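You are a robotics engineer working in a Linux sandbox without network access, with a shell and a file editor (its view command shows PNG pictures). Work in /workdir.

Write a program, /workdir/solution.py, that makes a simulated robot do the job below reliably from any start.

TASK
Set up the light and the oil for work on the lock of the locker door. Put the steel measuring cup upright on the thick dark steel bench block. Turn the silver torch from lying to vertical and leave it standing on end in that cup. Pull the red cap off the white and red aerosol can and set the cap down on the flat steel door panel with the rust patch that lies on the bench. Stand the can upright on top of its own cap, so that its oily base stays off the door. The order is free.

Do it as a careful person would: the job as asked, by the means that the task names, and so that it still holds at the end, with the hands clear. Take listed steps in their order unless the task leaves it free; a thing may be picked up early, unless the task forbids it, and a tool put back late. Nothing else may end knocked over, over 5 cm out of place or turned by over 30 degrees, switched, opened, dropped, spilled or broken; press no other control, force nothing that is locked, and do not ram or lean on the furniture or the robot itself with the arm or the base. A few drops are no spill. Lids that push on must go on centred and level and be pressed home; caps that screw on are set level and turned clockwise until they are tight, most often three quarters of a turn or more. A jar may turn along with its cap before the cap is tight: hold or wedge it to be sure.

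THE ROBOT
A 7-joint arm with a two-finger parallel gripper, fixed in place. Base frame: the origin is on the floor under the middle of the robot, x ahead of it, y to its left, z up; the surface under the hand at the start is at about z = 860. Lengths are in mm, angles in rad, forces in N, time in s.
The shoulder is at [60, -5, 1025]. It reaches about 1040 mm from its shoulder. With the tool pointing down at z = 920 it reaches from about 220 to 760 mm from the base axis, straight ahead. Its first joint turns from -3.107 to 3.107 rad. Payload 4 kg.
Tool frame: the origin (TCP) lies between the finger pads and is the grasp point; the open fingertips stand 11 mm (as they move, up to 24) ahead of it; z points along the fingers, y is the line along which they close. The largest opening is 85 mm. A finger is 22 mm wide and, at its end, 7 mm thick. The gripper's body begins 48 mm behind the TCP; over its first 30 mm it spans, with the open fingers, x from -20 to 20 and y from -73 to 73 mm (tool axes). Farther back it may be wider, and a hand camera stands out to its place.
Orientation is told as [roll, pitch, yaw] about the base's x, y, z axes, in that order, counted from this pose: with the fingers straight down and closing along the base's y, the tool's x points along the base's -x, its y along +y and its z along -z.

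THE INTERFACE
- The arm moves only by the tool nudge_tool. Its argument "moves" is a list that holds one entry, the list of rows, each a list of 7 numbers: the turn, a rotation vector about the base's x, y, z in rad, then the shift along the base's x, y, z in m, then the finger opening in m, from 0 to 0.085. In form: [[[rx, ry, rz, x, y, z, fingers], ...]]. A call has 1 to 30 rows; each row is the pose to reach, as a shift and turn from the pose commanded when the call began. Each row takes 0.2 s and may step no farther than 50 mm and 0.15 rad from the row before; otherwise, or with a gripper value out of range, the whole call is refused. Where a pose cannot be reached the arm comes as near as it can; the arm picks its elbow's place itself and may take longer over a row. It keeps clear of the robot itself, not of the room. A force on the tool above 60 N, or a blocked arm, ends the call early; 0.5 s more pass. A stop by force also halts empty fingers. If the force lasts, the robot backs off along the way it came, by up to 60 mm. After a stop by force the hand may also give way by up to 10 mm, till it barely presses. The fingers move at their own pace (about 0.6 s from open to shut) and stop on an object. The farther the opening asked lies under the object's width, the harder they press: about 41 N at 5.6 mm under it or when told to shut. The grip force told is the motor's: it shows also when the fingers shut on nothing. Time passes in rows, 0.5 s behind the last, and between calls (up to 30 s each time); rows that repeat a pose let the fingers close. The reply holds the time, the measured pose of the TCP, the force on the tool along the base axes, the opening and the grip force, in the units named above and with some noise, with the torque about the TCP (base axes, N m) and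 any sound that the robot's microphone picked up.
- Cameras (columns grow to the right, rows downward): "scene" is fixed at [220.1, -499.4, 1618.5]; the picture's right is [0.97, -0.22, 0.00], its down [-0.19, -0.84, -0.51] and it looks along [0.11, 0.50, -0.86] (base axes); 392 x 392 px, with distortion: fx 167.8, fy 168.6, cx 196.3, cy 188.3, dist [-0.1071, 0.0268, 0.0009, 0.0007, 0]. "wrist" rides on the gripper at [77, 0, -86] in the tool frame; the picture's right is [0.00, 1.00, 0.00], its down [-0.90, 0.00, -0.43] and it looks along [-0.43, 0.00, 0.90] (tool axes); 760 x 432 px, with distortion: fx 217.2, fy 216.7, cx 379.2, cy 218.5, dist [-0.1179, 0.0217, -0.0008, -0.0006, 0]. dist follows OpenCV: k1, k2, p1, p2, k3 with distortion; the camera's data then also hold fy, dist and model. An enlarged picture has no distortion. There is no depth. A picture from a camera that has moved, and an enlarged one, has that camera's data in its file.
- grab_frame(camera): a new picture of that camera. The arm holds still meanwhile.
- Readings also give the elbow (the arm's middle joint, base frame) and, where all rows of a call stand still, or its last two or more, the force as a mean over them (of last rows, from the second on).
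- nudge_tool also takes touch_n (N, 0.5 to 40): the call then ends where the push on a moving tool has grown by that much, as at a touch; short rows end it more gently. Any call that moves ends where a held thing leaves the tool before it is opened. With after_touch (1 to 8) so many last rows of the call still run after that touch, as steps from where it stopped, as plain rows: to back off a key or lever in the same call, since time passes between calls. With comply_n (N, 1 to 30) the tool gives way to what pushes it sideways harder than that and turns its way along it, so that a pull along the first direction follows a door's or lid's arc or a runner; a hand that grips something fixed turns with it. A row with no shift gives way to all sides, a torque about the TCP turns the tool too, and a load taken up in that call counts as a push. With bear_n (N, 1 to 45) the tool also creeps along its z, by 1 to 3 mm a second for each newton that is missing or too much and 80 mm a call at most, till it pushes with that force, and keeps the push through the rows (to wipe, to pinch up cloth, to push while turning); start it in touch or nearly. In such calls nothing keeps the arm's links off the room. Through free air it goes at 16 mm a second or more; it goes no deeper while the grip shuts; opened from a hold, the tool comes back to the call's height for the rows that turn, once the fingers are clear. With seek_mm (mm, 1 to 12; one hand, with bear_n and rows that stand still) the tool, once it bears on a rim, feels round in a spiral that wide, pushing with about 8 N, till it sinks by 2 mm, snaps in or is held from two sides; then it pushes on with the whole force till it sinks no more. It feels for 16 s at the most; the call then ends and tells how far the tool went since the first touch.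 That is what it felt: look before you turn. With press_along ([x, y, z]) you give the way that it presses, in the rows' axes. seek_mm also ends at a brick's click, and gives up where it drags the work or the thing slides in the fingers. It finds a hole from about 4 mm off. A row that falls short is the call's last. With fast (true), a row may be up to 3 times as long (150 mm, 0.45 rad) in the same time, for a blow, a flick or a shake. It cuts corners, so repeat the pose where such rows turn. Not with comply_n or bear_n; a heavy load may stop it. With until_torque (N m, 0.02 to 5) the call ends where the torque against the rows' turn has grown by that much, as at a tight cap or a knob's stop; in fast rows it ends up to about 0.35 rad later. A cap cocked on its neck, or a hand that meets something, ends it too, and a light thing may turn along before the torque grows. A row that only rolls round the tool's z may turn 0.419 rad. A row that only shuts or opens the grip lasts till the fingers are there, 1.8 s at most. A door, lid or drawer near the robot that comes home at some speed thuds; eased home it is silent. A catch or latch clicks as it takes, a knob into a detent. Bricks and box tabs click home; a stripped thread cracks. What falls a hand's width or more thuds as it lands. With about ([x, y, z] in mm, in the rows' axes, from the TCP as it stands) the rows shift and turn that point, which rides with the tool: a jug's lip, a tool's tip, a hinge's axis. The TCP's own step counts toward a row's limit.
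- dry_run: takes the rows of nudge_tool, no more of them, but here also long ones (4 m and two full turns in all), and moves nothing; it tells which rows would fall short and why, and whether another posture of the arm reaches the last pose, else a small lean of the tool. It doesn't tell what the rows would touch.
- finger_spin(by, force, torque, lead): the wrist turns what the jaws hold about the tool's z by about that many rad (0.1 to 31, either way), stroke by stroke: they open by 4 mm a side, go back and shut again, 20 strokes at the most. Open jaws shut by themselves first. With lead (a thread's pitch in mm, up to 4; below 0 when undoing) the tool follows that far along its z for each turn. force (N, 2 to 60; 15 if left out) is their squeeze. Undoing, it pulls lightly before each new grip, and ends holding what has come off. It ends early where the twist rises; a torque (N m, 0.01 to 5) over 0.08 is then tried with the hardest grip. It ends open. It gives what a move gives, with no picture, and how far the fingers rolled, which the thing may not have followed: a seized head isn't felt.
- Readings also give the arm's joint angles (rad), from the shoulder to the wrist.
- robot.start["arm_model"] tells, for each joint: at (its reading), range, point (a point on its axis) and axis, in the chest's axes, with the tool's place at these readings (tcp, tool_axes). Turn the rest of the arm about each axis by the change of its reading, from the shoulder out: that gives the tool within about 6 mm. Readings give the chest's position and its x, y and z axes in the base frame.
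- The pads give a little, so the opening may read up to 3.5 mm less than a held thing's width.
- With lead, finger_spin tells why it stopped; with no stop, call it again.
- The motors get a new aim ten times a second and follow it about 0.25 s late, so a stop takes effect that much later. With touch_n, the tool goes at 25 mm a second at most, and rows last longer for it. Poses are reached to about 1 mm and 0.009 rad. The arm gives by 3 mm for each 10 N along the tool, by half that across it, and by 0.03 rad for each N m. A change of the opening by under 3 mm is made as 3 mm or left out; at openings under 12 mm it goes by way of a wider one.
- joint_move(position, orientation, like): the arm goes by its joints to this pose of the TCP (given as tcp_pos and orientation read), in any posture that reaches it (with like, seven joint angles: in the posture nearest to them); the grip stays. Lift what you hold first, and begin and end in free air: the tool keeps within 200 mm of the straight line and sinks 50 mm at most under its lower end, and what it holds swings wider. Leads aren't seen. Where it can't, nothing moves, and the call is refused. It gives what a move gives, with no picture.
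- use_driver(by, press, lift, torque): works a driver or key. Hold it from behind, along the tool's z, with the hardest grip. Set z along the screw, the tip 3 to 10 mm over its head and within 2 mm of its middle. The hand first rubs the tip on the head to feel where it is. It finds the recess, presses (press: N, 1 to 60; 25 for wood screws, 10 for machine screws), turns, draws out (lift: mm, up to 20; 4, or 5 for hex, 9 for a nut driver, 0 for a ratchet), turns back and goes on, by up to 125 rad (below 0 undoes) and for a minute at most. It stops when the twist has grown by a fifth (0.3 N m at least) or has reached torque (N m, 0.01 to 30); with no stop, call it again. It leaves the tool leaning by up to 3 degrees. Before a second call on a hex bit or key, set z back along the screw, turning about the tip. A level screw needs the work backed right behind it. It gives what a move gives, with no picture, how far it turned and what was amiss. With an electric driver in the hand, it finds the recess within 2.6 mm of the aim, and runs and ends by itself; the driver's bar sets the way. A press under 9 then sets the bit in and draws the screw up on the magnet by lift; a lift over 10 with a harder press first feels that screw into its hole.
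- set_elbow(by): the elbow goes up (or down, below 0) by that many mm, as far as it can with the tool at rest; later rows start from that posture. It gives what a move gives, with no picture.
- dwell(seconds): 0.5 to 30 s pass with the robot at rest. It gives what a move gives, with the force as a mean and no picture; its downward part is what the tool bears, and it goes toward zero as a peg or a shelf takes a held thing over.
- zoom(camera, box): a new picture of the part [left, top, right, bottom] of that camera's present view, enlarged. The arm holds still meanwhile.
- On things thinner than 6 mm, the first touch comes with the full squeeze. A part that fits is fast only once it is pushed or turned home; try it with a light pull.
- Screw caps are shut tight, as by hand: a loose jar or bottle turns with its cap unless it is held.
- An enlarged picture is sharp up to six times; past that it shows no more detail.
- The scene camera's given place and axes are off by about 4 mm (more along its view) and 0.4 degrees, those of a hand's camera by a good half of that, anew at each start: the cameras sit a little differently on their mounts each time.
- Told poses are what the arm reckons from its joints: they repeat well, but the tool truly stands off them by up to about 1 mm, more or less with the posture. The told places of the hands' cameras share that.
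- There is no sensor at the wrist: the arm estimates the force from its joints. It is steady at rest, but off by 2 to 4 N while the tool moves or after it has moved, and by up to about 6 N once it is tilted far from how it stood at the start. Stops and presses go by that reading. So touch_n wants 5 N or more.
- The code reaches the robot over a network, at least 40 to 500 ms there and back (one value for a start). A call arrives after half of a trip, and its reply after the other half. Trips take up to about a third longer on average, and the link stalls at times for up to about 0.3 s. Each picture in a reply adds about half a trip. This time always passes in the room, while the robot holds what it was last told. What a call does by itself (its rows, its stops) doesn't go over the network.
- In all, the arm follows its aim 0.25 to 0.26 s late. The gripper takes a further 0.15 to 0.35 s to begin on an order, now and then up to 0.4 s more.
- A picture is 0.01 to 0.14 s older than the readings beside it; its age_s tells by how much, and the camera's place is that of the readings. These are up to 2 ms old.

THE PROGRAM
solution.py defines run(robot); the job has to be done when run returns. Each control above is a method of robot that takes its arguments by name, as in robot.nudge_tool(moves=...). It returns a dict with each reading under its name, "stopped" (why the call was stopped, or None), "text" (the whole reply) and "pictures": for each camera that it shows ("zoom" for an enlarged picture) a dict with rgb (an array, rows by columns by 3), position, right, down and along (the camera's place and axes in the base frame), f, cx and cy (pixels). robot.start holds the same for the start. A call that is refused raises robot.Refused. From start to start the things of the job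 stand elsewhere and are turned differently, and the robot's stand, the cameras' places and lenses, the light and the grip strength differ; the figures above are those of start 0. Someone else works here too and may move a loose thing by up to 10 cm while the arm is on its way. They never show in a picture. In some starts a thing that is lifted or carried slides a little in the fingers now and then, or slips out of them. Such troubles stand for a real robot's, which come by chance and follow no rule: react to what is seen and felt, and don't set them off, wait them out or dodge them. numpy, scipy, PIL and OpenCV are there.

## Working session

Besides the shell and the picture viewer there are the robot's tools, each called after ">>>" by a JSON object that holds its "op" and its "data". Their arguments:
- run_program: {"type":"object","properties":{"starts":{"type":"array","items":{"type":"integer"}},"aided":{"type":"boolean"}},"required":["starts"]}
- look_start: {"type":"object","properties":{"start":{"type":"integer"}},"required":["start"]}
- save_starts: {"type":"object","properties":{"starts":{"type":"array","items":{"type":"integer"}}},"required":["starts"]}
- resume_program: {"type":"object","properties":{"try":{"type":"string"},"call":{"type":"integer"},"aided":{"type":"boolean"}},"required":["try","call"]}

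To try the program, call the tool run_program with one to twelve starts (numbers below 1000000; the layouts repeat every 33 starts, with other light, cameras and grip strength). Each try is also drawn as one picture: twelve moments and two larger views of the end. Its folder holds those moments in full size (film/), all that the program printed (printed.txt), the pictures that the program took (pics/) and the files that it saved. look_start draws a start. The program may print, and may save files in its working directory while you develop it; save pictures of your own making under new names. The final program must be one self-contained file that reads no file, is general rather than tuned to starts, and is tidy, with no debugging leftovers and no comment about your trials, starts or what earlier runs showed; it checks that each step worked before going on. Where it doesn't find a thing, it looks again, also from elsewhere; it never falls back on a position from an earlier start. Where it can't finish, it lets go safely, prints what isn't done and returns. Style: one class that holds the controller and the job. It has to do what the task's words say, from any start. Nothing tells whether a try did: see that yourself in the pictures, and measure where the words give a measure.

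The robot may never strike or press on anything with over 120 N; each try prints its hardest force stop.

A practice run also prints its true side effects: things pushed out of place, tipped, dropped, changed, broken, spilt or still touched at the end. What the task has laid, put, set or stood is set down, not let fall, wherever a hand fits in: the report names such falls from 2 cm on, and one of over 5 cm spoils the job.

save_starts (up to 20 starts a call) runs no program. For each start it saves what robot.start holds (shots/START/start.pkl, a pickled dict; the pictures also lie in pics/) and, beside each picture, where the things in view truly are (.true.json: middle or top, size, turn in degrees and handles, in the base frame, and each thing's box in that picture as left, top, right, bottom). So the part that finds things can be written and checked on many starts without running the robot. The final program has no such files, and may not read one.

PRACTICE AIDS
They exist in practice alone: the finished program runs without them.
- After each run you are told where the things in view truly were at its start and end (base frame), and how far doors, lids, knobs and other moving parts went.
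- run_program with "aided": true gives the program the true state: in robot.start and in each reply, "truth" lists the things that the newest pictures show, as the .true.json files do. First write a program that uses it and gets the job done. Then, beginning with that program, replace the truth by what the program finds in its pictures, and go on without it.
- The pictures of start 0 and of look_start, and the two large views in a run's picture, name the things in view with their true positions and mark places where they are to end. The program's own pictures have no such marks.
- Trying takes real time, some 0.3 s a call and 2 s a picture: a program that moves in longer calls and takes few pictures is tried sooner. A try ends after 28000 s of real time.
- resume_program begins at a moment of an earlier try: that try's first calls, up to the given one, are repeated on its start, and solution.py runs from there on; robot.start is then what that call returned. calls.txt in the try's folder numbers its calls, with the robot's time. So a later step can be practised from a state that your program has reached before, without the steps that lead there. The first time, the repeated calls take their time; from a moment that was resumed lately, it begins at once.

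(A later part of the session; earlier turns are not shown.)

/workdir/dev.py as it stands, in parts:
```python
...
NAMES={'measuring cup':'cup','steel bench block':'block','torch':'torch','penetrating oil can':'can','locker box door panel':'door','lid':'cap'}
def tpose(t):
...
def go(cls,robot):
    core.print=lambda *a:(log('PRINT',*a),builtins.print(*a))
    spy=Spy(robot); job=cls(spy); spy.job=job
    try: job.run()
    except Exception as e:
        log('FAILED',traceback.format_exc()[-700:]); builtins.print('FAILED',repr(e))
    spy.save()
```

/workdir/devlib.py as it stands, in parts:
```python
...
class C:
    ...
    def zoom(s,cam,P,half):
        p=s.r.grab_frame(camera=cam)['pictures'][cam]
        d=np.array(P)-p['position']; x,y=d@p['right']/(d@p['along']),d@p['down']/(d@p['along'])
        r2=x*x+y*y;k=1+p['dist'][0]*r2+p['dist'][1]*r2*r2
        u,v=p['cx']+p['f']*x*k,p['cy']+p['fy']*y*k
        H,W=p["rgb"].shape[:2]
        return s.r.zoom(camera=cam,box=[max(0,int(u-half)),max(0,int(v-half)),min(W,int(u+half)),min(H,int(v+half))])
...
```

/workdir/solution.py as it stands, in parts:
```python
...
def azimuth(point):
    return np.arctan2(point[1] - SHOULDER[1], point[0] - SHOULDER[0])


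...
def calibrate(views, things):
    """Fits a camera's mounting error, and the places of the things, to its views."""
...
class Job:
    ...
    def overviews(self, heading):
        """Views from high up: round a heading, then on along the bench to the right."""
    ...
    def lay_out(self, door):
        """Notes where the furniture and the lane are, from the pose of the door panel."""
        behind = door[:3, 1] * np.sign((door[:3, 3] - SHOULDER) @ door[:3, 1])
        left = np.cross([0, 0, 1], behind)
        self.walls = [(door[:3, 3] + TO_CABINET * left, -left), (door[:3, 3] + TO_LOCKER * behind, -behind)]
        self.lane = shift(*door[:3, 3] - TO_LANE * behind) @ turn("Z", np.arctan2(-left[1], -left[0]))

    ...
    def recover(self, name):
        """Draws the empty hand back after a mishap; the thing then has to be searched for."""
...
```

```bash
cd /workdir && sed -n 780,1279p core.py
```

```text
    def overviews(self, heading):
        """Views from high up: round a heading, then on along the bench to the right."""
        unwound = False
        for swing, distance, spin in ((0.1, 400, 1.2), (0, 400, 0), (-0.35, 400, -1.2), (-0.8, 470, 0),
                                      (-1.15, 470, 0), (-0.4, 500, 0), (0.2, 500, 0), (0.4, 400, 0.6)):
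            pose = self.perch(heading + swing, distance, spin)
            if self.room(pose) > 20 and (self.walls or swing < 0.15):
                if unwound:
                    self.travel(pose)
                else:
                    unwound = self.attempt(self.unwind, pose)
                yield self.look()

    def views_round(self, spot):
        """Views from high up of the bench round a spot; each adds the most to what the others show."""
        steps = np.arange(-600, 601, 50)
        offsets = box(steps, steps, (0,))
        cells = offsets + (*spot[:2], BENCH + 25)
        worth = 1 / (1 + (np.linalg.norm(offsets, axis=1) / 130) ** 3)
        for point, normal in self.walls:
            worth *= (cells - point) @ normal > 0
        poses = np.array([self.perch(azimuth(spot) + swing, distance, spin)
                          for swing in np.arange(-1.2, 0.7, 0.2)
                          for distance in (380, 480, 580) for spin in (-1.2, -0.6, 0, 0.6, 1.2)])
        poses = poses[(self.room(poses) > 20) & (self.strain(poses) < 1.5)]
        eyes = (poses @ self.eye)[:, :3, 3]
        shown = np.array([self.shown(cells, pose, {}) for pose in poses])
        shown = shown * np.minimum(450 / np.linalg.norm(cells - eyes[:, None], axis=-1), 1)
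        for _ in range(6):
            best = np.argmax(shown @ worth)
            worth *= 1 - 0.5 * shown[best]
            shown *= np.clip(np.linalg.norm(eyes - eyes[best], axis=1) / 150, 0.1, 1)[:, None]
            self.travel(poses[best])
            if self.swivelled() and not self.held:
                self.attempt(self.unwind, poses[best])
            yield self.look()

    def survey(self):
        """Finds all things, and how the hand's camera sits on its mount."""
        middle = shift(*SHOULDER[:2]) @ turn("Z", azimuth(self.tool[:3, 3])) @ shift(350, 0, BENCH)
        guesses = {"cap": middle @ shift(z=CAP_SEAT), "door": middle, "block": middle, "cup": middle,
                   "torch": middle @ RESTS["torch"][0]}
        scene = make_view(self.picture("scene"), self.spheres(self.tool), np.eye(4))
        caps = [candidates([view], "cap", guesses["cap"], 600)[0] for view in (self.look(), scene)]
        likeness, cap = max(caps, key=lambda entry: entry[0])
        views = []
        for view in self.overviews(azimuth((cap if likeness > 0.55 else self.tool)[:3, 3])):
            views.append(view)
            if len(views) < 4:
                continue
            for name, guess in guesses.items():
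                if name == "torch" and self.things:
                    self.align(views)
                if name not in self.things:
                    self.locate(views, name, [guess], 850)
            if "door" in self.things:
                self.lay_out(self.things["door"])
            if len(self.things) == len(SHAPES):
                break

    def lay_out(self, door):
        """Notes where the furniture and the lane are, from the pose of the door panel."""
        behind = door[:3, 1] * np.sign((door[:3, 3] - SHOULDER) @ door[:3, 1])
        left = np.cross([0, 0, 1], behind)
        self.walls = [(door[:3, 3] + TO_CABINET * left, -left), (door[:3, 3] + TO_LOCKER * behind, -behind)]
        self.lane = shift(*door[:3, 3] - TO_LANE * behind) @ turn("Z", np.arctan2(-left[1], -left[0]))

    def align(self, views):
        """Fits the camera's mounting error and the places of the things to views of them at rest."""
        things = {name: pose for name, pose in self.things.items() if name != "can"}
        self.mount, things = calibrate(views, things)
        self.things.update(things)
        if "cap" in things:
            self.things["can"] = things["cap"] @ shift(z=-CAP_SEAT)

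    def search(self, name):
        """Looks from high up for a thing that is not where it was thought to be."""
        last = self.things[name]
        self.lost.add(name)
        if name == "cap" and self.capped:
            guesses = [shift(*last[:2, 3], BENCH + CAP_SEAT)]
        else:
            below = shift(*last[:2, 3], BENCH)
            heights = [0] + [HEIGHT[slab] for slab in SLABS if name not in SLABS]
            guesses = [below @ shift(z=height) @ rest for height in heights for rest in RESTS[name]]
            guesses += [below @ lean for lean in LEANS if name == "torch"]
            if name in ("cap", "can", "torch"):
                other, height = ("can", CAP_SEAT) if name == "cap" else (SUPPORT[name], SEAT[name])
                if other in self.things:
                    guesses.append(shift(*self.things[other][:3, 3]) @ shift(z=height))
        views = []
        for view in self.views_round(middle_of(name, last)):
            views.append(view)
            if len(views) >= 3 and self.locate(views, name, guesses, 350 if len(views) < 5 else 700):
                return
        raise RuntimeError(f"the {name} is nowhere to be seen")

    def shown(self, points, tool, things):
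        """Which points the hand's camera would see from a tool pose."""
        view = {**self.view, "pose": tool @ self.eye, "spheres": self.spheres(tool, self.held)}
        return visible(view, points, things)

    def in_sight(self, name, tool):
        """The share of a thing that it would see."""
        others = {other: tool @ self.in_hand if other == self.held else pose
                  for other, pose in self.things.items() if other != name}
        return self.shown(apply(self.things[name], SHAPES[name][0]), tool, others).mean()

    def go_to_see(self, name, poses, costs):
        """Goes to that one of the tool poses which shows a thing best for its cost."""
        poses = np.array([self.reachable(pose) for pose in poses])
        costs = costs + np.minimum(self.strain(poses), 12) + np.maximum(15 - self.room(poses), 0) / 5
        best = min(np.argsort(costs)[:80],
                   key=lambda index: costs[index] - 14 * min(self.in_sight(name, poses[index]), 0.6))
        self.travel(poses[best])
        self.look()

    # ---------------------------------------------------------------- choosing grips and places

    def strain(self, poses):
        """A cost that grows as the elbow nears the mast and the joints their limits; endless past these."""
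        joints = joints_of(poses)
        margin = np.minimum(joints - JOINT_LOW, JOINT_HIGH - joints)
        cost = (np.maximum(0.35 - margin, 0) ** 2).sum(-1) * 8 + 0.15 * np.abs(joints[..., [3, 5]]).sum(-1)
        for pose in self.shunned:
            wrists = np.linalg.norm(((poses - pose) @ (0, 0, -HAND, 1))[..., :3], axis=-1)
            cost += np.maximum(8 - wrists / 25, 0)
        return np.where(margin.min(-1) > 0, cost + cramp(joints) / 50, np.inf)

    def crowding(self, poses, name):
        """A cost that grows as the hand nears other things on its way to a grip; endless if they meet."""
        back = np.array([shift(z=-z) for z in (0, 35, 70)])
        skip = (name, "door", self.capped and "can") if name == "cap" else (name,)
        free = self.clearance(poses[:, None] @ back, self.gape, skip, floor=BENCH - 8).min(-1)
        return np.where(free > 3, (np.maximum(30 - free, 0) / 15) ** 2, np.inf)

    def grips_of(self, name):
        """Tool poses in the thing's frame, with their costs."""
        spins = (0, np.pi)
        if name == "cap" and self.capped:
            return options((shift(z=CAP_GRIP) @ facing(a), 0) for a in around(24))
        if name == "cap":
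            return options((shift(z=28) @ facing(a, tilt) @ turn("Z", spin), 2 * tilt ** 2)
                           for a in around(24) for tilt in (0, 0.25, 0.5, 0.75, 1.0, 1.3, 1.6, 1.9, 2.2)
                           for spin in spins)
        if tipped(name, self.things[name]):
            return options((shift(z=27) @ facing(a, tilt), 0)
                           for a in around(24) if np.cos(a) > 0.2 for tilt in (0.85, 1.0, 1.15, 1.3))
        if name == "cup":
            return options((turn("Z", a) @ shift(35, 0, 42) @ facing(side), np.cos(a) / 2)
                           for a in around(24) if np.cos(a) < 0.6 for side in (np.pi / 2, -np.pi / 2))
        if name == "can":
            return options((shift(z=103) @ facing(a, tilt) @ turn("Z", spin) @ shift(z=-3),
                            2 * abs(tilt - 0.9) + 3 * (spin == 0) + 6 * (tilt > 1.4))
                           for a in around(24) for tilt in (0.8, 0.9, 1.05, 1.2, 1.35, 1.6, 1.9, 2.2)
                           for spin in spins)
        return options((shift(z=87) @ facing(a, tilt) @ turn("Z", spin) @ shift(z=-depth),
                        1.5 * abs(tilt - 1.1) + 0.2 * depth + (spin == 0))
                       for a in around(48) for tilt in (1.0, 1.15, 1.3, 1.45, 1.6, 1.75, 1.95, 2.15)
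                       for spin in spins for depth in (6, 8, 10))

    def goals_of(self, name):
        """Poses in which the thing may end, with their costs."""
        seat = self.things[SUPPORT[name]] @ shift(z=SEAT[name])
        heading = azimuth(seat[:3, 3])
        if name == "cap":
            spots = [(seat @ shift(x, y), (x / 120) ** 2 + (y / 50) ** 2)
                     for x in (-70, -35, 0, 35, 70) for y in (-54, -42, -28, 0, 28, 42, 54)]
            return options((shift(*spot[:3, 3]) @ turn("ZYZ", heading, -lean, a), cost + 40 * lean)
                           for spot, cost in spots for lean in (0, 0.025, 0.05, 0.1, 0.2) for a in around(12))
        handle_away = name == "cup" and upright(self.things[name])
        return options((shift(*seat[:3, 3]) @ turn("Z", heading + a), (1 - np.cos(a)) * handle_away)
                       for a in around(24))

    def grips_at(self, name, pose):
        """The grips that can be made on a thing at a pose, with what each costs there."""
        grips, costs = self.grips_of(name)
        picks = pose @ grips
        costs += self.strain(picks) + 8 * np.abs(picks[:, 2, 1]) * (name == "cap")
        costs[costs < np.inf] += self.crowding(picks[costs < np.inf], name)
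        return grips[costs < np.inf], costs[costs < np.inf]

    def homes_of(self, name):
        """Poses in which the thing may be put back, with their costs. What lies may be laid the handier way."""
        homes = [(self.homes[name], 0)]
        if name in ("cap", "can") and not upright(self.things[name]):
            for a in around(8):
                pose = self.homes[name] @ turn("Z", a) @ RESTS[name][1] @ shift(z=-HEIGHT[name] / 2)
                points = apply(shift(z=12) @ pose, POINTS[name])
                if all(distance_to(other, where, points).min() > 10
                       for other, where in self.things.items() if other != name):
                    homes.append((pose, 4 + self.grips_at(name, pose)[1].min(initial=np.inf)))
        return options((pose @ turn("Z", a), cost + (1 - np.cos(a)) * (name == "torch"))
                       for pose, cost in homes for a in around(48) if name != "cup" or np.cos(a) > 0.9)

    def plan(self, name, goals, goal_costs):
        """The cheapest pair of a grip and one of the goals for a thing, held or not, if there is one."""
        if self.held:
            grips, costs = np.linalg.inv(self.in_hand)[None], np.zeros(1)
        else:
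            grips, costs = self.grips_at(name, self.things[name])
            best = np.argsort(costs)[:100]
            grips, costs = grips[best], costs[best]
        places = goals @ grips[:, None]
        swing = np.abs(joints_of(places) - joints_of(self.things[name] @ grips)[:, None]).sum(-1)
        total = (costs[:, None] + goal_costs + self.strain(places) + 0.1 * swing).ravel()
        best = np.argsort(total)[:3000]
        total = total[best] + self.crowding(places.reshape(-1, 4, 4)[best], name)
        if not np.isfinite(total).any():
            return None
        grip, goal = divmod(best[total.argmin()], len(goals))
        return grips[grip], goals[goal]

    # ---------------------------------------------------------------- taking and setting down

    def approach(self, name, grip):
        """Brings the open fingers round a thing, looking again on the way. Tells whether it stayed put."""
        self.travel(self.things[name] @ grip @ shift(z=-100))
        self.look()
        moved = self.spot(name)
        if moved < 20:
            self.straight(self.things[name] @ grip @ shift(z=-55))
            self.look()
            moved = self.spot(name)
            if moved < 10:
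                pick = self.things[name] @ grip
                self.straight(pick @ shift(z=-45))
                if not self.straight(pick, step=5, touch_n=TOUCH) or gap(self.tool, pick)[0] < 4:
                    self.look()
                    moved = self.spot(name, FAINT if tipped(name, self.things[name]) else 2 * FAINT)
                    if moved < 8:
                        self.straight(pick)
                        self.things[name] = pick @ np.linalg.inv(grip)
                        return True
            self.straight(self.tool @ shift(z=-70))
        if moved > 30:
            self.search(name)
        return False

    def grip(self, name, opening):
        in_hand = np.linalg.inv(self.tool) @ self.things[name]
        self.fingers(opening)
        if not self.gripping(name):
            raise RuntimeError(f"the fingers missed the {name}")
        self.held, self.in_hand, self.taken = name, in_hand, self.things[name]
        self.placed.discard(name)
        self.checked.clear()

    def take(self, name):
        """Grips a thing so that it can be set in its place, and lifts it."""
        if name in self.lost:
            self.search(name)
        for _ in range(5):
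            self.opening = self.gape = OPEN if tipped(name, self.things[name]) else OPENING[name]
            plan = self.plan(name, *self.goals_of(name)) or self.plan(name, *self.homes_of(name))
            if not plan:
                raise RuntimeError(f"there is no grip for the {name}")
            if self.approach(name, plan[0]):
                break
        else:
            raise RuntimeError(f"the fingers cannot get round the {name}")
        top = self.tool[2, 3] + LIFT[name]
        if name == "cap" and self.capped:
            self.pull_cap()
            self.opening = SHUT[name]
        else:
            self.grip(name, SHUT[name])
        self.straight(shift(z=top - self.tool[2, 3]) @ self.tool, step=10)
        self.look()

    def pull_cap(self):
        """Pries the cap off: as the fingers shut on it, their tips push the can's shoulder away."""
        pick = shift(z=BENCH + CAP_SEAT + CAP_GRIP - self.tool[2, 3]) @ self.tool
        for offset in CAP_TRIES:
            if "pop" in self.reply["text"]:     # it came loose only as the fingers opened
                offset = CAP_TRIES[-1]
            self.straight(shift(z=offset) @ pick)
            self.grip("cap", 0.0)
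            if (offset > 1 or "pop" in self.reply["text"]) and self.lift_cap():
                self.capped = False
                return
            self.held = None
            self.things["cap"] = self.things["can"] @ shift(z=CAP_SEAT)
            self.fingers(80.0)
        raise RuntimeError("the cap does not come off")

    def lift_cap(self):
        """Tells whether the gripped cap rises with the fingers and without the can; if not, goes back."""
        before = self.look()
        start, seated = self.tool, self.things["cap"][2, 3]
        self.straight(shift(z=16) @ start, step=3)
        after = self.look()
        rise = self.things["cap"][2, 3] - seated
        if rise > 11 and can_stayed(before, after, self.things["can"], shift(z=rise)):
            return True
        self.straight(shift(z=-1) @ start, step=2, touch_n=TOUCH)
        return False

    def haul(self, goal):
        """Carries the held thing along the lane, low and as it lay, until it is near a tool pose."""
        here, there = ((np.linalg.inv(self.lane) @ pose)[:3, 3] for pose in (self.tool, goal))
        if abs(here[0] - there[0]) < NEAR + 50:
            return
        back = np.sign(here[0] - there[0])
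        ends = apply(self.lane, box(there[0] + back * (NEAR + np.array([0, 60, 120])), (0, -30, -60), here[2:]))
        shares, start = np.linspace(0, 1, 60), self.tool[:3, 3]
        turned = turn("Z", np.outer(np.arange(-4, 4.1, 0.4), shares)) @ self.tool
        ways = np.tile(turned, (len(ends), 1, 1, 1))
        ways[..., :3, 3] = start + shares[:, None] * np.repeat(ends - start, len(turned), 0)[:, None]
        joints = joints_of(ways)
        costs = (self.strain(ways[:, 10:]).max(1) + np.abs(joints[:, -1] - joints_of(goal)).sum(-1)
                 + 0.7 * np.abs(np.diff(joints, axis=1)).sum((1, 2))
                 + np.linalg.norm(ways[:, -1, :3, 3] - ends[0], axis=1) / 40)
        for index in np.argsort(costs)[:40]:
            free = self.room(ways[index], BENCH)
            if np.isfinite(costs[index]) and free.min() > min(free[0] - 1, 18):
                self.drive(ways[index])
                return

    def lookouts(self, name, over):
        """Tool poses short of a given one, with their costs; the torch may there be only half turned up."""
        axes = turn("Z", np.arctan2(over[1, 2], over[0, 2]))[:3, :3]
        asides = box((0, -60, -120, -180), (0, -70, 70, -130, 130), (0, 25, 60))
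        nods = (0, -0.7 * np.sign(over[2, 0])) if name == "torch" else (0,)
        poses, costs = options((shift(*axes @ aside) @ over @ turn("Y", nod),
                                (np.linalg.norm(aside) + aside[2]) / 100 + abs(nod))
                               for aside in asides for nod in nods)
        outward = np.maximum(-(np.linalg.inv(self.lane) @ poses)[:, 1, 3], 0)
        return poses, costs + np.linalg.norm((poses - self.tool)[:, :3, 3], axis=1) / 100 + (outward / 80) ** 2

    def carry(self, name):
        """Brings the held thing to where its support shows. Gives its goal, if any, in that one's frame."""
        below = SUPPORT[name]
        for _ in range(5):
            known, plan = self.things[below], self.plan(name, *self.goals_of(name))
            if not plan or not self.done(below):
                return None
            grip, goal = plan
            over = shift(z=OVER[name]) @ goal @ grip
            self.haul(over)
            self.go_to_see(below, *self.lookouts(name, over))
            if self.spot(below, FAINT) == np.inf:
                self.search(below)
            if apart(below, known, self.things[below]) < 20 and self.done(below):
                return np.linalg.inv(known) @ goal
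        raise RuntimeError(f"the {below} does not stay in place")

    def put(self, name):
        """Sets the held thing down on its support, aiming anew from each look, and lets go."""
        below, goal = SUPPORT[name], self.carry(name)
        if goal is None:
            self.put_back(name)
            raise RuntimeError(f"the {name} needs a new grip")

        def place():
            return self.things[below] @ goal @ np.linalg.inv(self.in_hand)

        self.travel(shift(z=OVER[name]) @ place())
        self.look()
        self.straight(shift(z=OVER[name]) @ place())
        for tries in range(4):
            self.straight(shift(z=OVER[name] / 2) @ place(), step=10)
            self.look()
            if self.in_sight(below, self.tool) > 0.25 and self.spot(below, FAINT) > 12:
                self.straight(shift(z=OVER[name]) @ self.tool)
                raise RuntimeError(f"the {below} has moved")
            self.straight(shift(z=OVER[name] / 2 - 2) @ place())
            touched = self.straight(shift(z=-16) @ place(), step=2, touch_n=TOUCH)
            self.look()
            off = np.linalg.inv(self.things[below] @ goal) @ self.things[name]
            if (touched and -12 < off[2, 3] < 20 and off[2, 2] > np.cos(0.05 + 0.03 * tries)
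                    and np.hypot(*off[:2, 3]) < min(0.7 * PLAY[name][1], 15) + 2 * tries):
                break
            self.straight(shift(z=10) @ self.tool)
        else:
            self.straight(shift(z=OVER[name]) @ self.tool)
            raise RuntimeError(f"the {name} does not come to stand on the {below}")
        pose = self.things[name]
        self.release(shift(*pose[:2, 3], self.things[below][2, 3] + SEAT[name]) @ level(pose))
        self.check(name)

    def put_back(self, name):
        """Sets the held thing down at its home, or else where it was taken from."""
        grip, goal = self.plan(name, *self.homes_of(name)) or (np.linalg.inv(self.in_hand), self.taken)
        self.travel(shift(z=LIFT[name]) @ goal @ grip)
        self.straight(shift(z=-15) @ goal @ grip, step=3, touch_n=TOUCH)
        self.release(goal)

    def release(self, pose):
        """Lets the held thing come to rest at a pose, draws the hand back and looks."""
        name, self.held = self.held, None
        self.things[name] = pose
        self.fingers(self.gape)
        self.straight(self.tool @ shift(z=-100), step=12)
        self.look()

    def check(self, name):
        """Sees whether a thing that was set down stands in its place, from elsewhere if need be."""
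        below = SUPPORT[name]
        self.placed.discard(name)
        if self.spot(name) == np.inf:
            self.go_round(name)
            if self.spot(name) == np.inf:
                self.search(name)
        if self.in_sight(below, self.tool) > 0.25:
            self.spot(below, FAINT)
        self.placed.add(name)
        self.checked.add(name)
        if not self.done(name):
            self.placed.discard(name)
            raise RuntimeError(f"the {name} is not in its place")

    def go_round(self, name):
        """Looks at a thing aslant, from another side."""
        middle = middle_of(name, self.things[name])
        poses = np.array([shift(*middle) @ facing(a, 0.7) @ turn("Z", spin) @ shift(z=-190)
                          for a in around(16) for spin in (0, np.pi)])
        swing = np.abs(joints_of(poses) - joints_of(self.tool)).sum(-1)
        self.go_to_see(name, poses, 0.3 * swing + 5 * (swing < 0.8))

    # ---------------------------------------------------------------- the job

    def done(self, name):
        """Whether a thing was set down in its place and, as last seen, still stands there."""
        if name in SLABS:
            return name in self.things
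        if name not in self.placed:
            return False
        offset = (np.linalg.inv(self.things[SUPPORT[name]] @ shift(z=SEAT[name])) @ self.things[name])[:3, 3]
        return upright(self.things[name]) and all(np.abs(offset) < (*PLAY[name], 4))

    def recover(self, name):
        """Draws the empty hand back after a mishap; the thing then has to be searched for."""
        if not self.held:
            self.lost.add(name)
            self.fingers(max(self.gape, self.reply["width"]))
            if self.tool[2, 3] < HIGH - 40:
                self.straight(shift(z=30) @ self.tool @ shift(z=-70))
            elif self.swivelled():
                self.unwind(self.perch(azimuth(self.homes[name][:3, 3]), 450, 0))

    def move(self, name):
        """Takes a thing, unless it is held already, and sets it in its place."""
        if not self.held:
            self.take(name)
        self.put(name)

    def inspect(self, name):
        """Sees whether a thing still stands in its place after the work on others."""
        self.go_round(name)
        self.check(name)

    def let_go(self):
        """Lowers what is still in the fingers until it rests, and leaves it there."""
        if self.held:
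            drop = lowest(self.held, self.things[self.held]) - BENCH + 10
            self.straight(shift(z=-drop) @ self.tool, step=4, touch_n=TOUCH)
            self.release(self.things[self.held])

    def attempt(self, step, *names):
        """Runs a step and tells whether it went through."""
        try:
            step(*names)
        except (RuntimeError, self.robot.Refused) as error:
            print(f"{step.__name__}: {error}")
            return False
        return True

    def run(self):
        """Moves whatever is not in its place yet, until all is done or keeps going wrong."""
        for _ in range(3):
            if len(self.things) < len(SHAPES):
                self.attempt(self.survey)
        self.homes = dict(self.things)
        if "door" in self.things:
            self.homes["cap"] = self.things["door"] @ shift(z=SEAT["cap"])
        mishaps = dict.fromkeys(SUPPORT, 0)
        for _ in range(40):
            due = [name for name, below in SUPPORT.items()
                   if name in self.things and self.done(below) and not self.done(name) and mishaps[name] < 6]
            stale = [name for name in ("can", "torch")
                     if self.done(name) and name not in self.checked and mishaps[name] < 6]
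            if self.held and mishaps[self.held] < 9:
                name, step = self.held, self.move if self.held in due else self.put_back
            elif not self.held and (due or stale):
                name, step = (due[0], self.move) if due else (stale[0], self.inspect)
            else:
                break
            if not self.attempt(step, name):
                mishaps[name] += 2 if name in self.lost else 1
                self.attempt(self.recover, name)
        self.attempt(self.let_go)
        for name, below in SUPPORT.items():
            if not self.done(name):
                print(f"Not done: the {name} does not stand on the {below}.")


def run(robot):
    Job(robot).run()
```

```bash
cd /workdir && cat devsol.py | head -120; cat sm.py | head -40; cat runs/048_start2040/calls.txt | tail -30; cat runs/048_start2040/printed.txt
```

```text
import sys; sys.path.insert(0,'/workdir')
from dev import *
def run(robot): go(Logged,robot)
# one compact summary for each try of a run
import sys,glob,re,numpy as np
for d in sorted(glob.glob('runs/%s_start*'%sys.argv[1]),key=lambda d:int(d.split('start')[1])):
    L=open(d+'/log.txt').read().split('\n'); out=[]; low={}; closes=0
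    for l in L:
        l=re.sub(r' q \[[^]]*\]| F \[[^]]*\]|stopped in row','',l).replace(', ',',').strip()
        m=re.match(r'SEE (\S+) (\w+) ([\d.]+) m([-\d.]+)',l)
        if m:
            k=m[2]; low[k]=min(low.get(k,(9,'')),(float(m[3]),m[1].split('.')[-1][:4]))
        if 'pull_cap grip fingers' in l:
            closes+=1
            if 'pop' in l: out.append('pop%d@%s'%(closes,re.search(r',([\d.]+)\]',l)[1]))
        if l.startswith('PULL'): out.append(l)
        if re.search('WRONG|UNSEEN|PRINT|FAILED|Error|FOREARM|left the tool|out of reach|snap|thud',l): out.append('\n   '+l[:150])
        elif 'MOVED' in l and (not re.search(r'(grip|release) fingers',l) or max(map(abs,eval(re.search(r'MOVED \w+ (\[.*?\])',l)[1])))>5): out.append('\n   '+re.sub(r'\[.*?\] +w.*?MOVED','MOVED',l,count=1)[:130])
        elif 'SLID' in l: out.append('slid'+l[l.index('|')+1:][:4])
    print(d[5:],' '.join('%s%.2f%s'%(k,*v) for k,v in low.items()),*out[:int(sys.argv[2]) if sys.argv[2:] else 16])
101 200.1 s nudge_tool
102 200.3 s zoom
103 202.1 s nudge_tool
104 204.6 s nudge_tool
105 204.7 s zoom
106 213.8 s nudge_tool
107 213.9 s zoom
108 216.3 s nudge_tool
109 216.5 s zoom
110 218.7 s nudge_tool
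111 221.4 s nudge_tool
112 221.6 s zoom
113 224.0 s nudge_tool
114 226.2 s nudge_tool
115 227.9 s nudge_tool
116 228.0 s zoom
117 232.8 s nudge_tool
118 238.6 s nudge_tool
119 238.8 s zoom
120 242.1 s nudge_tool
121 242.3 s zoom
122 243.5 s nudge_tool
123 245.0 s nudge_tool
124 245.2 s zoom
125 247.1 s nudge_tool
126 251.6 s nudge_tool
127 251.8 s zoom
128 253.7 s nudge_tool
129 256.2 s nudge_tool
130 256.4 s zoom
move: the cap has left the fingers
move: there is no grip for the cap
move: there is no grip for the cap
move: there is no grip for the cap
move: there is no grip for the cap
move: there is no grip for the cap
Not done: the cap does not stand on the door.
Not done: the can does not stand on the cap.
```

```bash
cd /workdir && cp devsol.py solution.py && sed -n 1,200p dev.py
```

```text
import sys, pickle, builtins, traceback, os
sys.path.insert(0,'/workdir')
import numpy as np
from core import *
import core
_log=open('log.txt','a',buffering=1)
def log(*a): builtins.print(*a,file=_log)
NAMES={'measuring cup':'cup','steel bench block':'block','torch':'torch','penetrating oil can':'can','locker box door panel':'door','lid':'cap'}
def tpose(t):
    n=NAMES[t['name']]; c=np.array(t['centre'],float); y=np.radians(t['yaw'])
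    if n=='door': return shift(c[0],c[1],c[2]-10)@turn('ZYZ',y,0,0)
    if n=='cup' and t['tilt']>60: return shift(*c)@turn('ZY',y,0.25)@shift(-43.5,0,0)@shift(z=-26)
    if n=='cup': return shift(*c)@turn('ZYZ',y,0,0)@shift(-43.5,0,-26)
    if n=='torch':
        if c[2]<890 and t['tilt']>10: return shift(c[0],c[1],879)@turn('ZY',y,np.pi/2-0.055)@shift(0,0,-83.5)
        return shift(*c)@turn('ZY',y,-np.radians(t['tilt']))@shift(z=-3)@turn('Y',np.pi/2-0.055)@shift(0,0,-83.5)
    return shift(*c)@turn('ZYZ',y,0,0)@shift(z=-HEIGHT[n]/2)
SKIP=('time','tcp_pos','orientation','wrist_force','ft_torque','width','grasp_force','joint angles','elbow','chest position','chest axes','mean force',"joints allow a turn about the tool's z of")
class Spy:
    def __init__(s,robot):
        s.r=robot; s.start=robot.start; s.Refused=robot.Refused; s.job=None; s.n=0; s.inh=(None,0); s.truth={}; s.pics=[]; s.take(robot.start,'start')
    def take(s,r,tag):
        s.moved=''
        for t in r.get('truth',[]):
            if t['name'] in NAMES:
                n=NAMES[t['name']]; o=s.truth.get(n); s.truth[n]=t
                if o and n!=(s.job and s.job.held) and (np.abs(np.subtract(o['centre'],t['centre'])).max()>2 or abs(o['tilt']-t['tilt'])>2 or abs((o['yaw']-t['yaw']+180)%360-180)>(4 if n!='torch' or t['tilt']<60 else 999)):
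                    s.moved+=' MOVED %s %s dy%d t%d'%(n,np.subtract(t['centre'],o['centre']).astype(int).tolist(),(t['yaw']-o['yaw']+180)%360-180,t['tilt'])
        now={NAMES[t['name']]:t for t in r.get('truth',[]) if t['name'] in NAMES}
        for k,p in (r.get('pictures') or {}).items():
            s.pics.append(dict(p,kind=k,tag=tag,call=s.n,truth=now,reading={a:(r if 'tcp_pos' in r else s.job.reply if s.job else s.start)[a] for a in ('tcp_pos','orientation','width')},held=s.job and s.job.held,things=s.job and dict(s.job.things),mount=s.job.mount if s.job else np.eye(4)))
        return now
    def __getattr__(s,k):
        f=getattr(s.r,k)
        def g(**a):
            r=f(**a); s.n+=1
            who=' '.join(x.name for x in traceback.extract_stack()[-6:-1] if x.name not in ('run','rows','<module>','g','attempt','move','go'))
            now=s.take(r,who)
            if k=='dry_run': return r
            h=s.job and s.job.held; x=''
            if h and h in now:
                T=shift(*r['tcp_pos'])@turn('ZYX',*r['orientation'][::-1])@np.diag([-1.,1,-1,1]) if 'tcp_pos' in r else s.job.tool
                x='| %s in hand %s y%d t%d'%(h,((np.array(now[h]['centre'])-T[:3,3])@T[:3,:3]).round(0),now[h]['yaw'],now[h]['tilt'])
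            if h and h in now:
                v=(np.array(now[h]['centre'])-T[:3,3])@T[:3,:3]
                if s.inh[0]==h and np.abs(v-s.inh[1]).max()>2.5: x+=' SLID %s'%(v-s.inh[1]).round(0)
                s.inh=(h,v)
            elif not h: s.inh=(None,0)
            x+=s.moved
            if 'elbow' in r and 'can' in s.truth and s.truth['can']['tilt']<20 and h not in ('can','cap'):
                T=shift(*r['tcp_pos'])@turn('ZYX',*r['orientation'][::-1])@np.diag([-1.,1,-1,1])
                P=np.linspace(T[:3,3]-309*T[:3,2],r['elbow'],12)-s.truth['can']['centre']
                d=np.hypot(np.maximum(np.hypot(P[:,0],P[:,1])-33,0),np.maximum(P[:,2]-81,0)).min()-46
                if d<50: x+=' FOREARM %d'%d
            if k in ('zoom','grab_frame'): log('%d %s %s'%(s.n,k,a.get('camera')),x)
            else: log('%d t%.0f %s'%(s.n,r['time'],who[-24:]),[round(v) for v in r['tcp_pos'][:2]]+r['tcp_pos'][2:],'q',np.round(r['joint angles'],1).tolist(),'F',[round(v) for v in r['wrist_force']],'w',r['width'],round(r['grasp_force']),(r['stopped'] or '')[:28],x,*[l for l in r['text'].split('\n') if l.split(':')[0] not in SKIP and not l.startswith(('stopped','truth'))])
            return r
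        return g
    def save(s):
        import cv2
        for p in s.pics: p['rgb']=cv2.imencode('.png',p['rgb'])[1]
        pickle.dump(s.pics,open('views.pkl','wb'))
def err(n,T,t):
    G=tpose(t); mid=np.array([0,0,HEIGHT[n]/2,1]); d=(T@mid-G@mid)[:3]
    if n in('cap','can','torch'): a=np.degrees(np.arccos(np.clip(T[2,2],-1,1)))-t['tilt'] if n!='torch' else np.degrees(np.arccos(np.clip(T[:3,2]@G[:3,2],-1,1))) if t['centre'][2]<935 or T[2,2]>.9 and t['tilt']>80 else 0
    else:
        a=np.degrees(np.arctan2(T[1,0],T[0,0])-np.arctan2(G[1,0],G[0,0])); p=360 if n=='cup' else 180; a=(a+p/2)%p-p/2
    return d,a
def caller(): return '.'.join(x.name for x in traceback.extract_stack()[-6:-2] if x.name not in ('run','attempt','move','go','<module>','spot','locate','look','_run','main'))
REC=[]; _ev=core.evidence
def _rec(views,name,things):
    x=_ev(views,name,things); REC.append((x,x,things[name])); return x
core.evidence=_rec
class Logged(Job):
    def off(s,n):
        t=s.robot.truth.get(n)
        if not t or n not in s.things: return ''
        if n=='cup' and t['tilt']>60:
            T=s.things[n]; d=(T@[43.5,0,26,1])[:3]-t['centre']; return 'lying err %s%s'%(d.round(1).tolist(),' WRONG' if np.abs(d).max()>7.5 else '')
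        d,a=err(n,s.things[n],t); return 'err %s %.0f%s'%(d.round(1).tolist(),a,' WRONG' if np.abs(d).max()>7.5 or abs(a)>8 else '')
    def locate(s,views,n,guesses,reach,least=SURE):
        REC.clear(); ok=super().locate(views,n,guesses,reach,least); s.found=REC+[(0,0,None)]; F=sorted(s.found,key=lambda e:-e[0]); b=F[0]
        o=[e for e in F[1:] if e[2] is None or apart(n,e[2],b[2])>12] or [(0,0)]
        log('  SEE',caller(),n,'%.2f m%.2f'%(b[1],b[0]-o[0][0]),s.off(n),'' if ok else 'UNSEEN'); return ok
    def look(s):
        v=super().look()
        if s.held: log('  HAND',caller(),s.held,'%.2f'%evidence([v],s.held,s.things),s.off(s.held))
        return v
    def align(s,views):
        super().align(views); log('  MOUNT',s.mount[:3,3].round(1),*[n+' '+s.off(n) for n in s.things if n!='can'])
def go(cls,robot):
    core.print=lambda *a:(log('PRINT',*a),builtins.print(*a))
    spy=Spy(robot); job=cls(spy); spy.job=job
    try: job.run()
    except Exception as e:
        log('FAILED',traceback.format_exc()[-700:]); builtins.print('FAILED',repr(e))
    spy.save()
```

>>> {"op": "run_program", "data": {"starts": [2040], "aided": true}}

```text
start 2040: the program ran to its end; ended at 210 s after 121 calls; force stops 0; side effects: none; picture: runs/049_start2040/film.png
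truly, at the start (base frame, mm): measuring cup middle [362.0, 250.0, 886.0], turned 139.0 degrees; steel bench block middle [57.0, 553.0, 885.0], turned -166.0 degrees; torch middle [643.0, -15.0, 882.0], turned 26.0 degrees; penetrating oil can middle [346.0, 439.0, 941.0], turned -71.0 degrees; locker box door panel middle [431.0, 609.0, 870.0], turned -47.0 degrees; lid middle [346.0, 439.0, 1013.0], turned -71.0 degrees
truly, at the end (base frame, mm): measuring cup middle [49.0, 595.0, 936.0], turned 102.0 degrees; steel bench block middle [57.0, 553.0, 885.0], turned -166.0 degrees; torch middle [58.0, 553.0, 997.0], turned 161.0 degrees; penetrating oil can middle [411.0, 588.0, 1006.0], turned -45.0 degrees; locker box door panel middle [431.0, 609.0, 870.0], turned -47.0 degrees; lid middle [410.0, 588.0, 903.0], turned -75.0 degrees; locker box door stop middle [584.0, 665.0, 985.0], turned to 40.0 degrees (shut -45.0, open 60.0); spare locker key middle [527.0, 407.0, 862.0], turned 25.0 degrees; left fixing tab middle [673.0, 702.0, 1125.0], turned to 50.0 degrees (shut 0.0, open 60.0); locker box hinge middle [770.0, 480.0, 985.0], turned to 0.0 degrees (shut 0.0, open 95.0); screw tray middle [626.0, 343.0, 869.0], turned -45.0 degrees; right fixing tab middle [836.0, 539.0, 1125.0], turned to 50.0 degrees (shut 0.0, open 60.0); steel locker box middle [769.0, 631.0, 987.0], turned -45.0 degrees
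truly, parts that move: locker box door stop turns from -45 (shut) to 60 (open) degrees: 40 at the start, 40 to 40 on the way, 40 at the end; left bench drawer slides from 0 (shut) to 320 (open) mm: 0 at the start, 0 to 0 on the way, 0 at the end; left fixing tab turns from 0 (shut) to 60 (open) degrees: 50 at the start, 50 to 50 on the way, 50 at the end; locker box hinge turns from 0 (shut) to 95 (open) degrees: 0 at the start, 0 to 0 on the way, 0 at the end; locker box door lock barrel turns from 0 (shut) to 360 (open) degrees: -0 at the start, -0 to -0 on the way, -0 at the end; middle bench drawer slides from 0 (shut) to 320 (open) mm: 0 at the start, 0 to 0 on the way, 0 at the end; right fixing tab turns from 0 (shut) to 60 (open) degrees: 50 at the start, 50 to 50 on the way, 50 at the end; bent end of the strip turns from 0 (shut) to 60 (open) degrees: 35 at the start, 35 to 35 on the way, 35 at the end
```

```bash
cd /workdir && cp core_048.py solution.py && python3 sm.py 049 30; cat runs/049_start2040/printed.txt; grep -n "" runs/049_start2040/log.txt | sed -n 45,100p | cut -c1-210
```

```text
049_start2040 cap0.52chec door0.61surv block0.56carr cup0.28carr torch0.48chec can0.50chec pop3@1006.9
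45:33 zoom wrist | cap in hand [ 1. -1. -7.] y-74 t0
46:  HAND put.carry.go_to_see cap 0.79 err [1.2, -0.4, 0.2] 0
47:  SEE put.carry door 0.76 m0.23 err [0.3, -0.3, 0.0] -0 
48:34 t62 put travel drive [410, 588, 940.2] q [1.1, 1.1, 0.1, 0.4, -0.1, 1.7, 0.0] F [0, 0, 1] w 66.0 38  | cap in hand [ 1. -1. -7.] y-74 t0
49:35 zoom wrist | cap in hand [ 1. -1. -7.] y-74 t0
50:  HAND put cap 0.64 err [1.2, -0.3, 0.8] 0
51:36 t64 put straight [408, 590, 940.8] q [1.1, 1.1, 0.1, 0.4, -0.1, 1.7, 0.0] F [0, 0, 0] w 66.0 38  | cap in hand [ 1.  0. -7.] y-74 t0
52:37 t65 put straight [410, 589, 917.8] q [1.1, 1.1, 0.1, 0.5, -0.1, 1.6, 0.0] F [1, 0, 0] w 66.0 37  | cap in hand [ 0. -1. -7.] y-74 t0
53:38 zoom wrist | cap in hand [ 0. -1. -7.] y-74 t0
54:  HAND put cap 0.70 err [1.3, -0.2, 0.4] 0
55:  SEE put door 0.82 m0.23 err [0.0, -0.2, 0.0] -0 
56:39 t67 put straight [409, 589, 916.0] q [1.1, 1.1, 0.1, 0.5, -0.1, 1.6, 0.0] F [0, 0, -1] w 66.0 38  | cap in hand [ 0. -1. -7.] y-74 t0
57:40 t70 put straight [410, 589, 897.9] q [1.1, 1.1, 0.1, 0.5, -0.1, 1.5, 0.0] F [-1, 0, -1] w 66.0 38 stopped in row 14: the force | cap in hand [ 0. -1. -7.] y-74 t0
58:41 zoom wrist | cap in hand [ 1. -0. -7.] y-74 t0
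59:  HAND put cap 0.59 err [0.5, -0.1, 0.5] 0
60:42 t72 put release fingers [410, 589, 897.9] q [1.1, 1.1, 0.1, 0.5, -0.1, 1.5, 0.0] F [0, 0, -2] w 85.2 0  
61:43 t74 put release straight [410, 589, 998.0] q [1.0, 1.1, 0.1, 0.2, -0.1, 1.8, 0.0] F [1, 1, -1] w 85.2 0  
62:44 zoom wrist 
63:  SEE put.check cap 0.52 m0.51 err [0.6, -0.6, 0.0] 0 
64:  SEE put.check door 0.90 m0.37 err [0.2, -0.1, 0.0] -0 
65:45 t80 ke approach travel drive [276, 478, 1027.0] q [1.6, 0.8, 0.2, 1.1, 0.7, 1.7, 1.1] F [0, 0, -2] w 85.2 0  
66:46 zoom wrist 
67:  SEE take.approach can 0.68 m0.45 err [1.1, -0.4, -1.0] 0 
68:47 t82 take approach straight [308, 460, 999.1] q [1.6, 0.8, 0.2, 1.2, 0.7, 1.5, 1.0] F [0, 0, -1] w 85.2 0  
69:48 zoom wrist 
70:  SEE take.approach can 0.72 m0.53 err [0.9, 0.1, -1.0] 0 
71:49 t84 take approach straight [313, 456, 992.7] q [1.6, 0.8, 0.2, 1.3, 0.7, 1.5, 1.0] F [-1, 1, -1] w 85.2 0  
72:50 t86 take approach straight [345, 441, 964.3] q [1.5, 0.8, 0.2, 1.4, 0.7, 1.4, 1.0] F [0, 1, 0] w 85.2 0  
73:51 zoom wrist 
74:  SEE take.approach can 0.71 m0.61 err [1.1, -0.4, -1.0] 0 
75:52 t88 take approach straight [344, 440, 965.7] q [1.6, 0.8, 0.2, 1.4, 0.7, 1.4, 1.0] F [1, 1, 0] w 85.2 0  
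76:53 t90 take grip fingers [344, 440, 965.5] q [1.6, 0.8, 0.2, 1.4, 0.7, 1.4, 1.0] F [1, 0, 1] w 65.2 37  
77:54 t92 take straight [345, 440, 1027.7] q [1.5, 0.7, 0.2, 1.3, 0.7, 1.5, 1.1] F [0, 1, -4] w 65.2 37  | can in hand [18.  0. 17.] y-71 t0
78:55 zoom wrist | can in hand [18.  0. 17.] y-71 t0
79:  HAND take can 0.62 err [0.8, -0.2, -0.9] 0
80:56 t96 y go_to_see travel drive [408, 588, 1055.9] q [1.4, 0.8, 0.1, 1.0, 0.8, 1.3, 1.5] F [0, 0, -3] w 65.2 37  | can in hand [18.  0. 18.] y-46 t0
81:57 zoom wrist | can in hand [18.  0. 17.] y-46 t0
82:  HAND put.carry.go_to_see can 0.64 err [0.9, 0.2, -0.5] 0
83:  SEE put.carry cap 0.57 m0.28 err [1.2, -0.8, 0.0] 0 
84:58 t99 put travel drive [410, 588, 1056.7] q [1.4, 0.8, 0.1, 1.0, 0.8, 1.3, 1.5] F [0, 0, -3] w 65.2 37  | can in hand [18. -0. 17.] y-46 t0
85:59 zoom wrist | can in hand [18. -0. 17.] y-46 t0
86:  HAND put can 0.64 err [1.0, 0.3, -1.0] 0
87:60 t101 put straight [409, 588, 1057.0] q [1.4, 0.8, 0.1, 1.0, 0.8, 1.3, 1.5] F [1, 0, -3] w 65.2 38  | can in hand [18. -0. 18.] y-45 t0
88:61 t102 put straight [410, 589, 1044.5] q [1.4, 0.8, 0.1, 1.0, 0.9, 1.2, 1.5] F [-1, 1, -2] w 65.2 38  | can in hand [18.  0. 17.] y-46 t0
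89:62 zoom wrist | can in hand [18.  0. 17.] y-46 t0
90:  HAND put can 0.63 err [0.9, -0.3, -1.1] 0
91:  SEE put cap 0.62 m0.24 err [0.8, -0.5, 0.0] 0 
92:63 t104 put straight [408, 588, 1041.2] q [1.4, 0.8, 0.1, 1.1, 0.9, 1.2, 1.5] F [-1, 1, -3] w 65.2 37  | can in hand [18. -0. 18.] y-45 t0
93:64 t107 put straight [408, 588, 1031.2] q [1.4, 0.8, 0.1, 1.1, 0.9, 1.2, 1.5] F [-1, 0, -2] w 65.2 38 stopped in row 9: the force  | can in hand [17.  1. 17.] y-45 t0
94:65 zoom wrist | can in hand [17. -0. 17.] y-45 t0
95:  HAND put can 0.62 err [0.8, 0.7, -1.0] 0
96:66 t109 put release fingers [408, 588, 1031.3] q [1.4, 0.8, 0.1, 1.1, 0.9, 1.2, 1.5] F [-1, 0, 0] w 85.2 0  
97:67 t112 put release straight [330, 589, 1094.2] q [1.6, 0.7, 0.1, 1.0, 0.8, 1.4, 1.5] F [-1, 0, 0] w 85.2 0  
98:68 zoom wrist 
99:  SEE put.check can 0.50 m0.50 err [0.5, 0.8, 0.0] 0 
100:  SEE put.check cap 0.52 m0.41 err [2.5, -0.6, 0.0] 0 
```

View /workdir/runs/049_start2040/film.png

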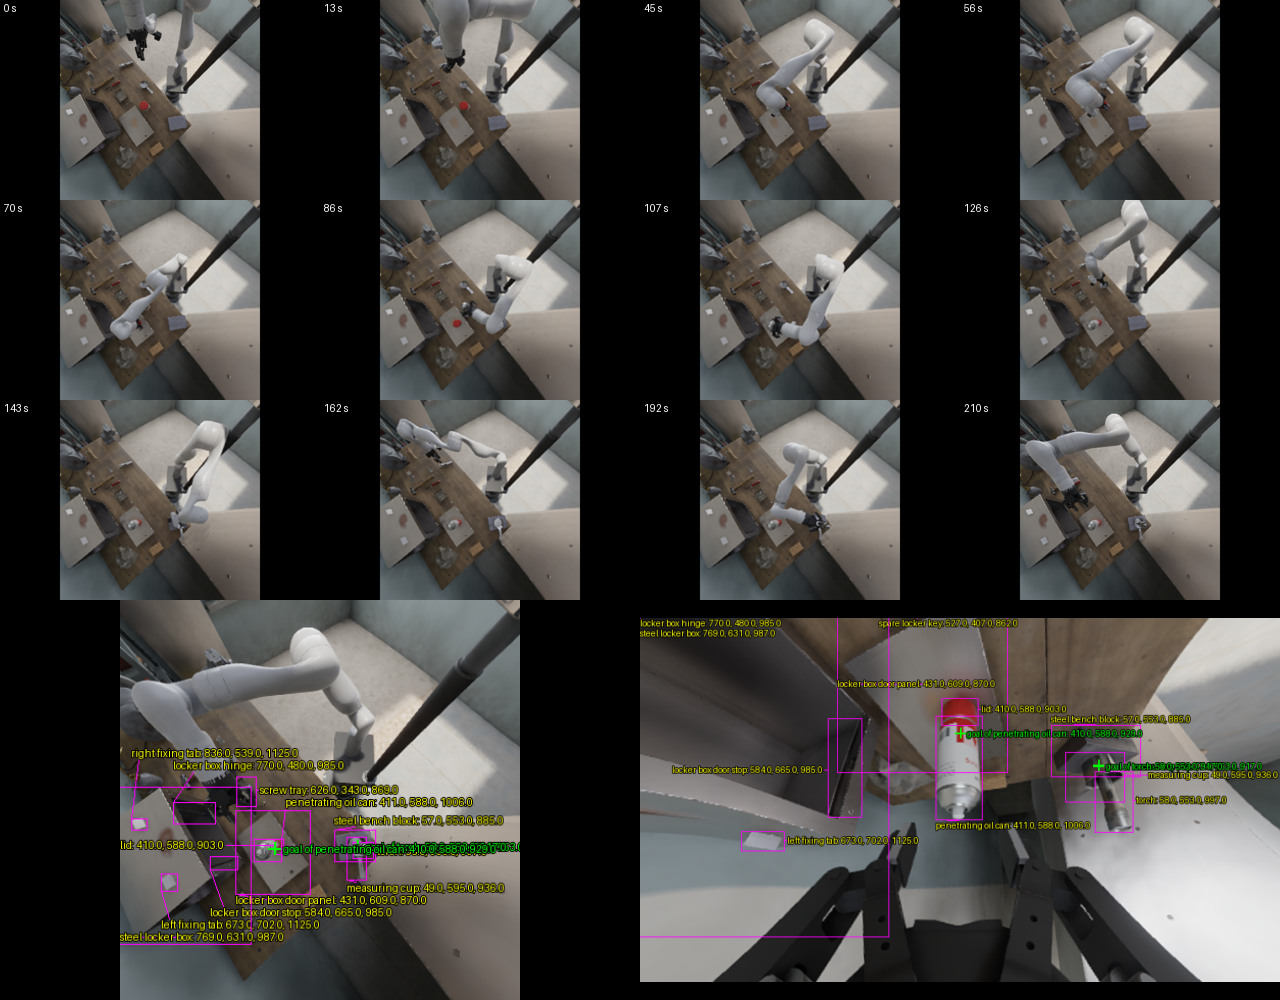

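```bash
cd /workdir && cat tipsol.py; echo ------; cat shortsol.py; echo -----; sed -n 25,50p runs/048_start2040/calls.txt; ls runs/048_start2040 runs/048_start2040/pics | head -40
```

```text
# practice only: lays the cup on its side, forgets how it lies, and leaves the rest to the program
import sys; sys.path.insert(0,'/workdir')
from dev import *
class Tip(Logged):
    tipped=False; tipping=False
    def grips_of(s,n):
        if not s.tipping: return super().grips_of(n)
        return options((shift(z=27)@facing(a,t),0) for a in around(24) if np.cos(a)>0.2 for t in (0.7,0.85,1.0,1.15,1.3))
    def move(s,n):
        if n=='cup' and not s.tipped:
            super().move(n); s.tipped=s.tipping=True
            try:
                for _ in range(3):
                    if s.attempt(s.tip): break
            finally: s.tipping=False
        super().move(n)
    def tip(s):
        rng=np.random.default_rng(int(abs(s.robot.start['tcp_pos'][0]*1000+s.robot.start['pictures']['scene']['f']*1e4)))
        s.opening=s.gape=OPEN; home=s.homes['cup']
        for _ in range(80):
            yaw=rng.uniform(0,6.28); rest=RESTS['cup'][rng.integers(1,3)]; u=rng.uniform(0.1,0.7)
            p=home[:2,3]*(1-u)+s.things['block'][:2,3]*u; d=s.things['door'][:2,3]-p; p=p+35*d/np.linalg.norm(d)
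            goal=shift(*p,BENCH)@turn('Z',yaw)@rest
            if min(distance_to(o,s.things[o],apply(goal,POINTS['cup'])).min() for o in ('door','block','torch'))<12: continue
            plan=s.plan('cup',goal[None],np.zeros(1))
            if plan and s.approach('cup',plan[0]): break
        else: log('NO TIP'); raise RuntimeError('no tip')
        s.grip('cup',0); s.straight(shift(z=62)@s.tool,step=10)
        place=goal@np.linalg.inv(s.in_hand); s.travel(shift(z=62)@place); s.straight(shift(z=-6)@place,step=3,touch_n=TOUCH); s.release(goal)
        log('TIPPED mouth',round(np.degrees(yaw-azimuth(p))%360),middle_of('cup',goal).round(),goal[:3,0].round(2))
        s.things['cup']=shift(*(p+rng.normal(size=2)*30),BENCH)@turn('Z',rng.uniform(0,6.28)); s.gape=34; s.recover('cup')
def run(robot): go(Tip,robot)
------
# practice only: asks for poses too near the body, to see that the arm comes back and goes on
import sys; sys.path.insert(0,'/workdir')
from dev import *
class Short(Logged):
    tried=False
    def move(s,n):
        if not s.tried:
            s.tried=True
            s.travel(shift(135,395,1100)@facing(1.3,0.1))
            for p,h,t in (((60,360,1060),0.85,1.3),((30,330,1080),1.1,1.25)):
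                a=s.tool; ok=s.attempt(s.travel,shift(*p)@facing(h,t)); log('SHORT',ok,'back',np.round(gap(a,s.tool),2),len(s.shunned))
            s.recover(n)
        super().move(n)
def run(robot): go(Short,robot)
-----
25 52.1 s nudge_tool
26 52.2 s zoom
27 54.2 s nudge_tool
28 54.4 s zoom
29 57.3 s nudge_tool
30 57.5 s zoom
31 60.5 s nudge_tool
32 60.7 s zoom
33 61.6 s nudge_tool
34 63.1 s nudge_tool
35 64.8 s nudge_tool
36 67.6 s nudge_tool
37 67.8 s zoom
38 70.0 s nudge_tool
39 70.2 s zoom
40 73.3 s nudge_tool
41 73.5 s zoom
42 77.9 s nudge_tool
43 80.5 s nudge_tool
44 80.7 s zoom
45 83.0 s nudge_tool
46 83.2 s zoom
47 86.0 s nudge_tool
48 86.2 s zoom
49 90.2 s nudge_tool
50 93.3 s nudge_tool
runs/048_start2040:
calls.txt
film
film.png
pics
printed.txt
solution.py

runs/048_start2040/pics:
000_scene.json
000_scene.png
000_wrist.json
000_wrist.png
001_zoom.json
001_zoom.png
002_zoom.json
002_zoom.png
005_zoom.json
005_zoom.png
007_zoom.json
007_zoom.png
010_zoom.json
010_zoom.png
012_zoom.json
012_zoom.png
015_zoom.json
015_zoom.png
017_zoom.json
017_zoom.png
021_zoom.json
021_zoom.png
029_zoom.json
029_zoom.png
032_zoom.json
032_zoom.png
034_zoom.json
034_zoom.png
037_zoom.json
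037_zoom.png
039_zoom.json
```

```bash
cd /workdir && cat > ressol.py <<'E'
# practice only: goes on after the slip of the cap in try 048_start2040
import sys; sys.path.insert(0,'/workdir')
from dev import *
T=[('measuring cup',[362,250,886],139,0),('steel bench block',[57,553,885],-166,0),('torch',[643,-15,882],26,0),('penetrating oil can',[346,439,940],-71,0),('locker box door panel',[431,609,870],-47,0),('lid',[400,570,903],0,0)]
class Res(Logged):
    def picture(s,camera):
        return s.robot.zoom(camera=camera,box=[0,0,760,432])["pictures"]["zoom"]
    def survey(s):
        s.things={NAMES[n]:tpose(dict(name=n,centre=c,yaw=y,tilt=t)) for n,c,y,t in T}
        s.capped=False; s.lay_out(s.things['door']); s.recover('cap')
        views=[v for _,v in zip(range(4),s.overviews(azimuth(s.things['can'][:3,3])))]
        s.mount,_=calibrate(views,{n:p for n,p in s.things.items() if n not in('cap','can')})
def run(robot): go(Res,robot)
E
cp ressol.py solution.py
```

```text
(no output)
```

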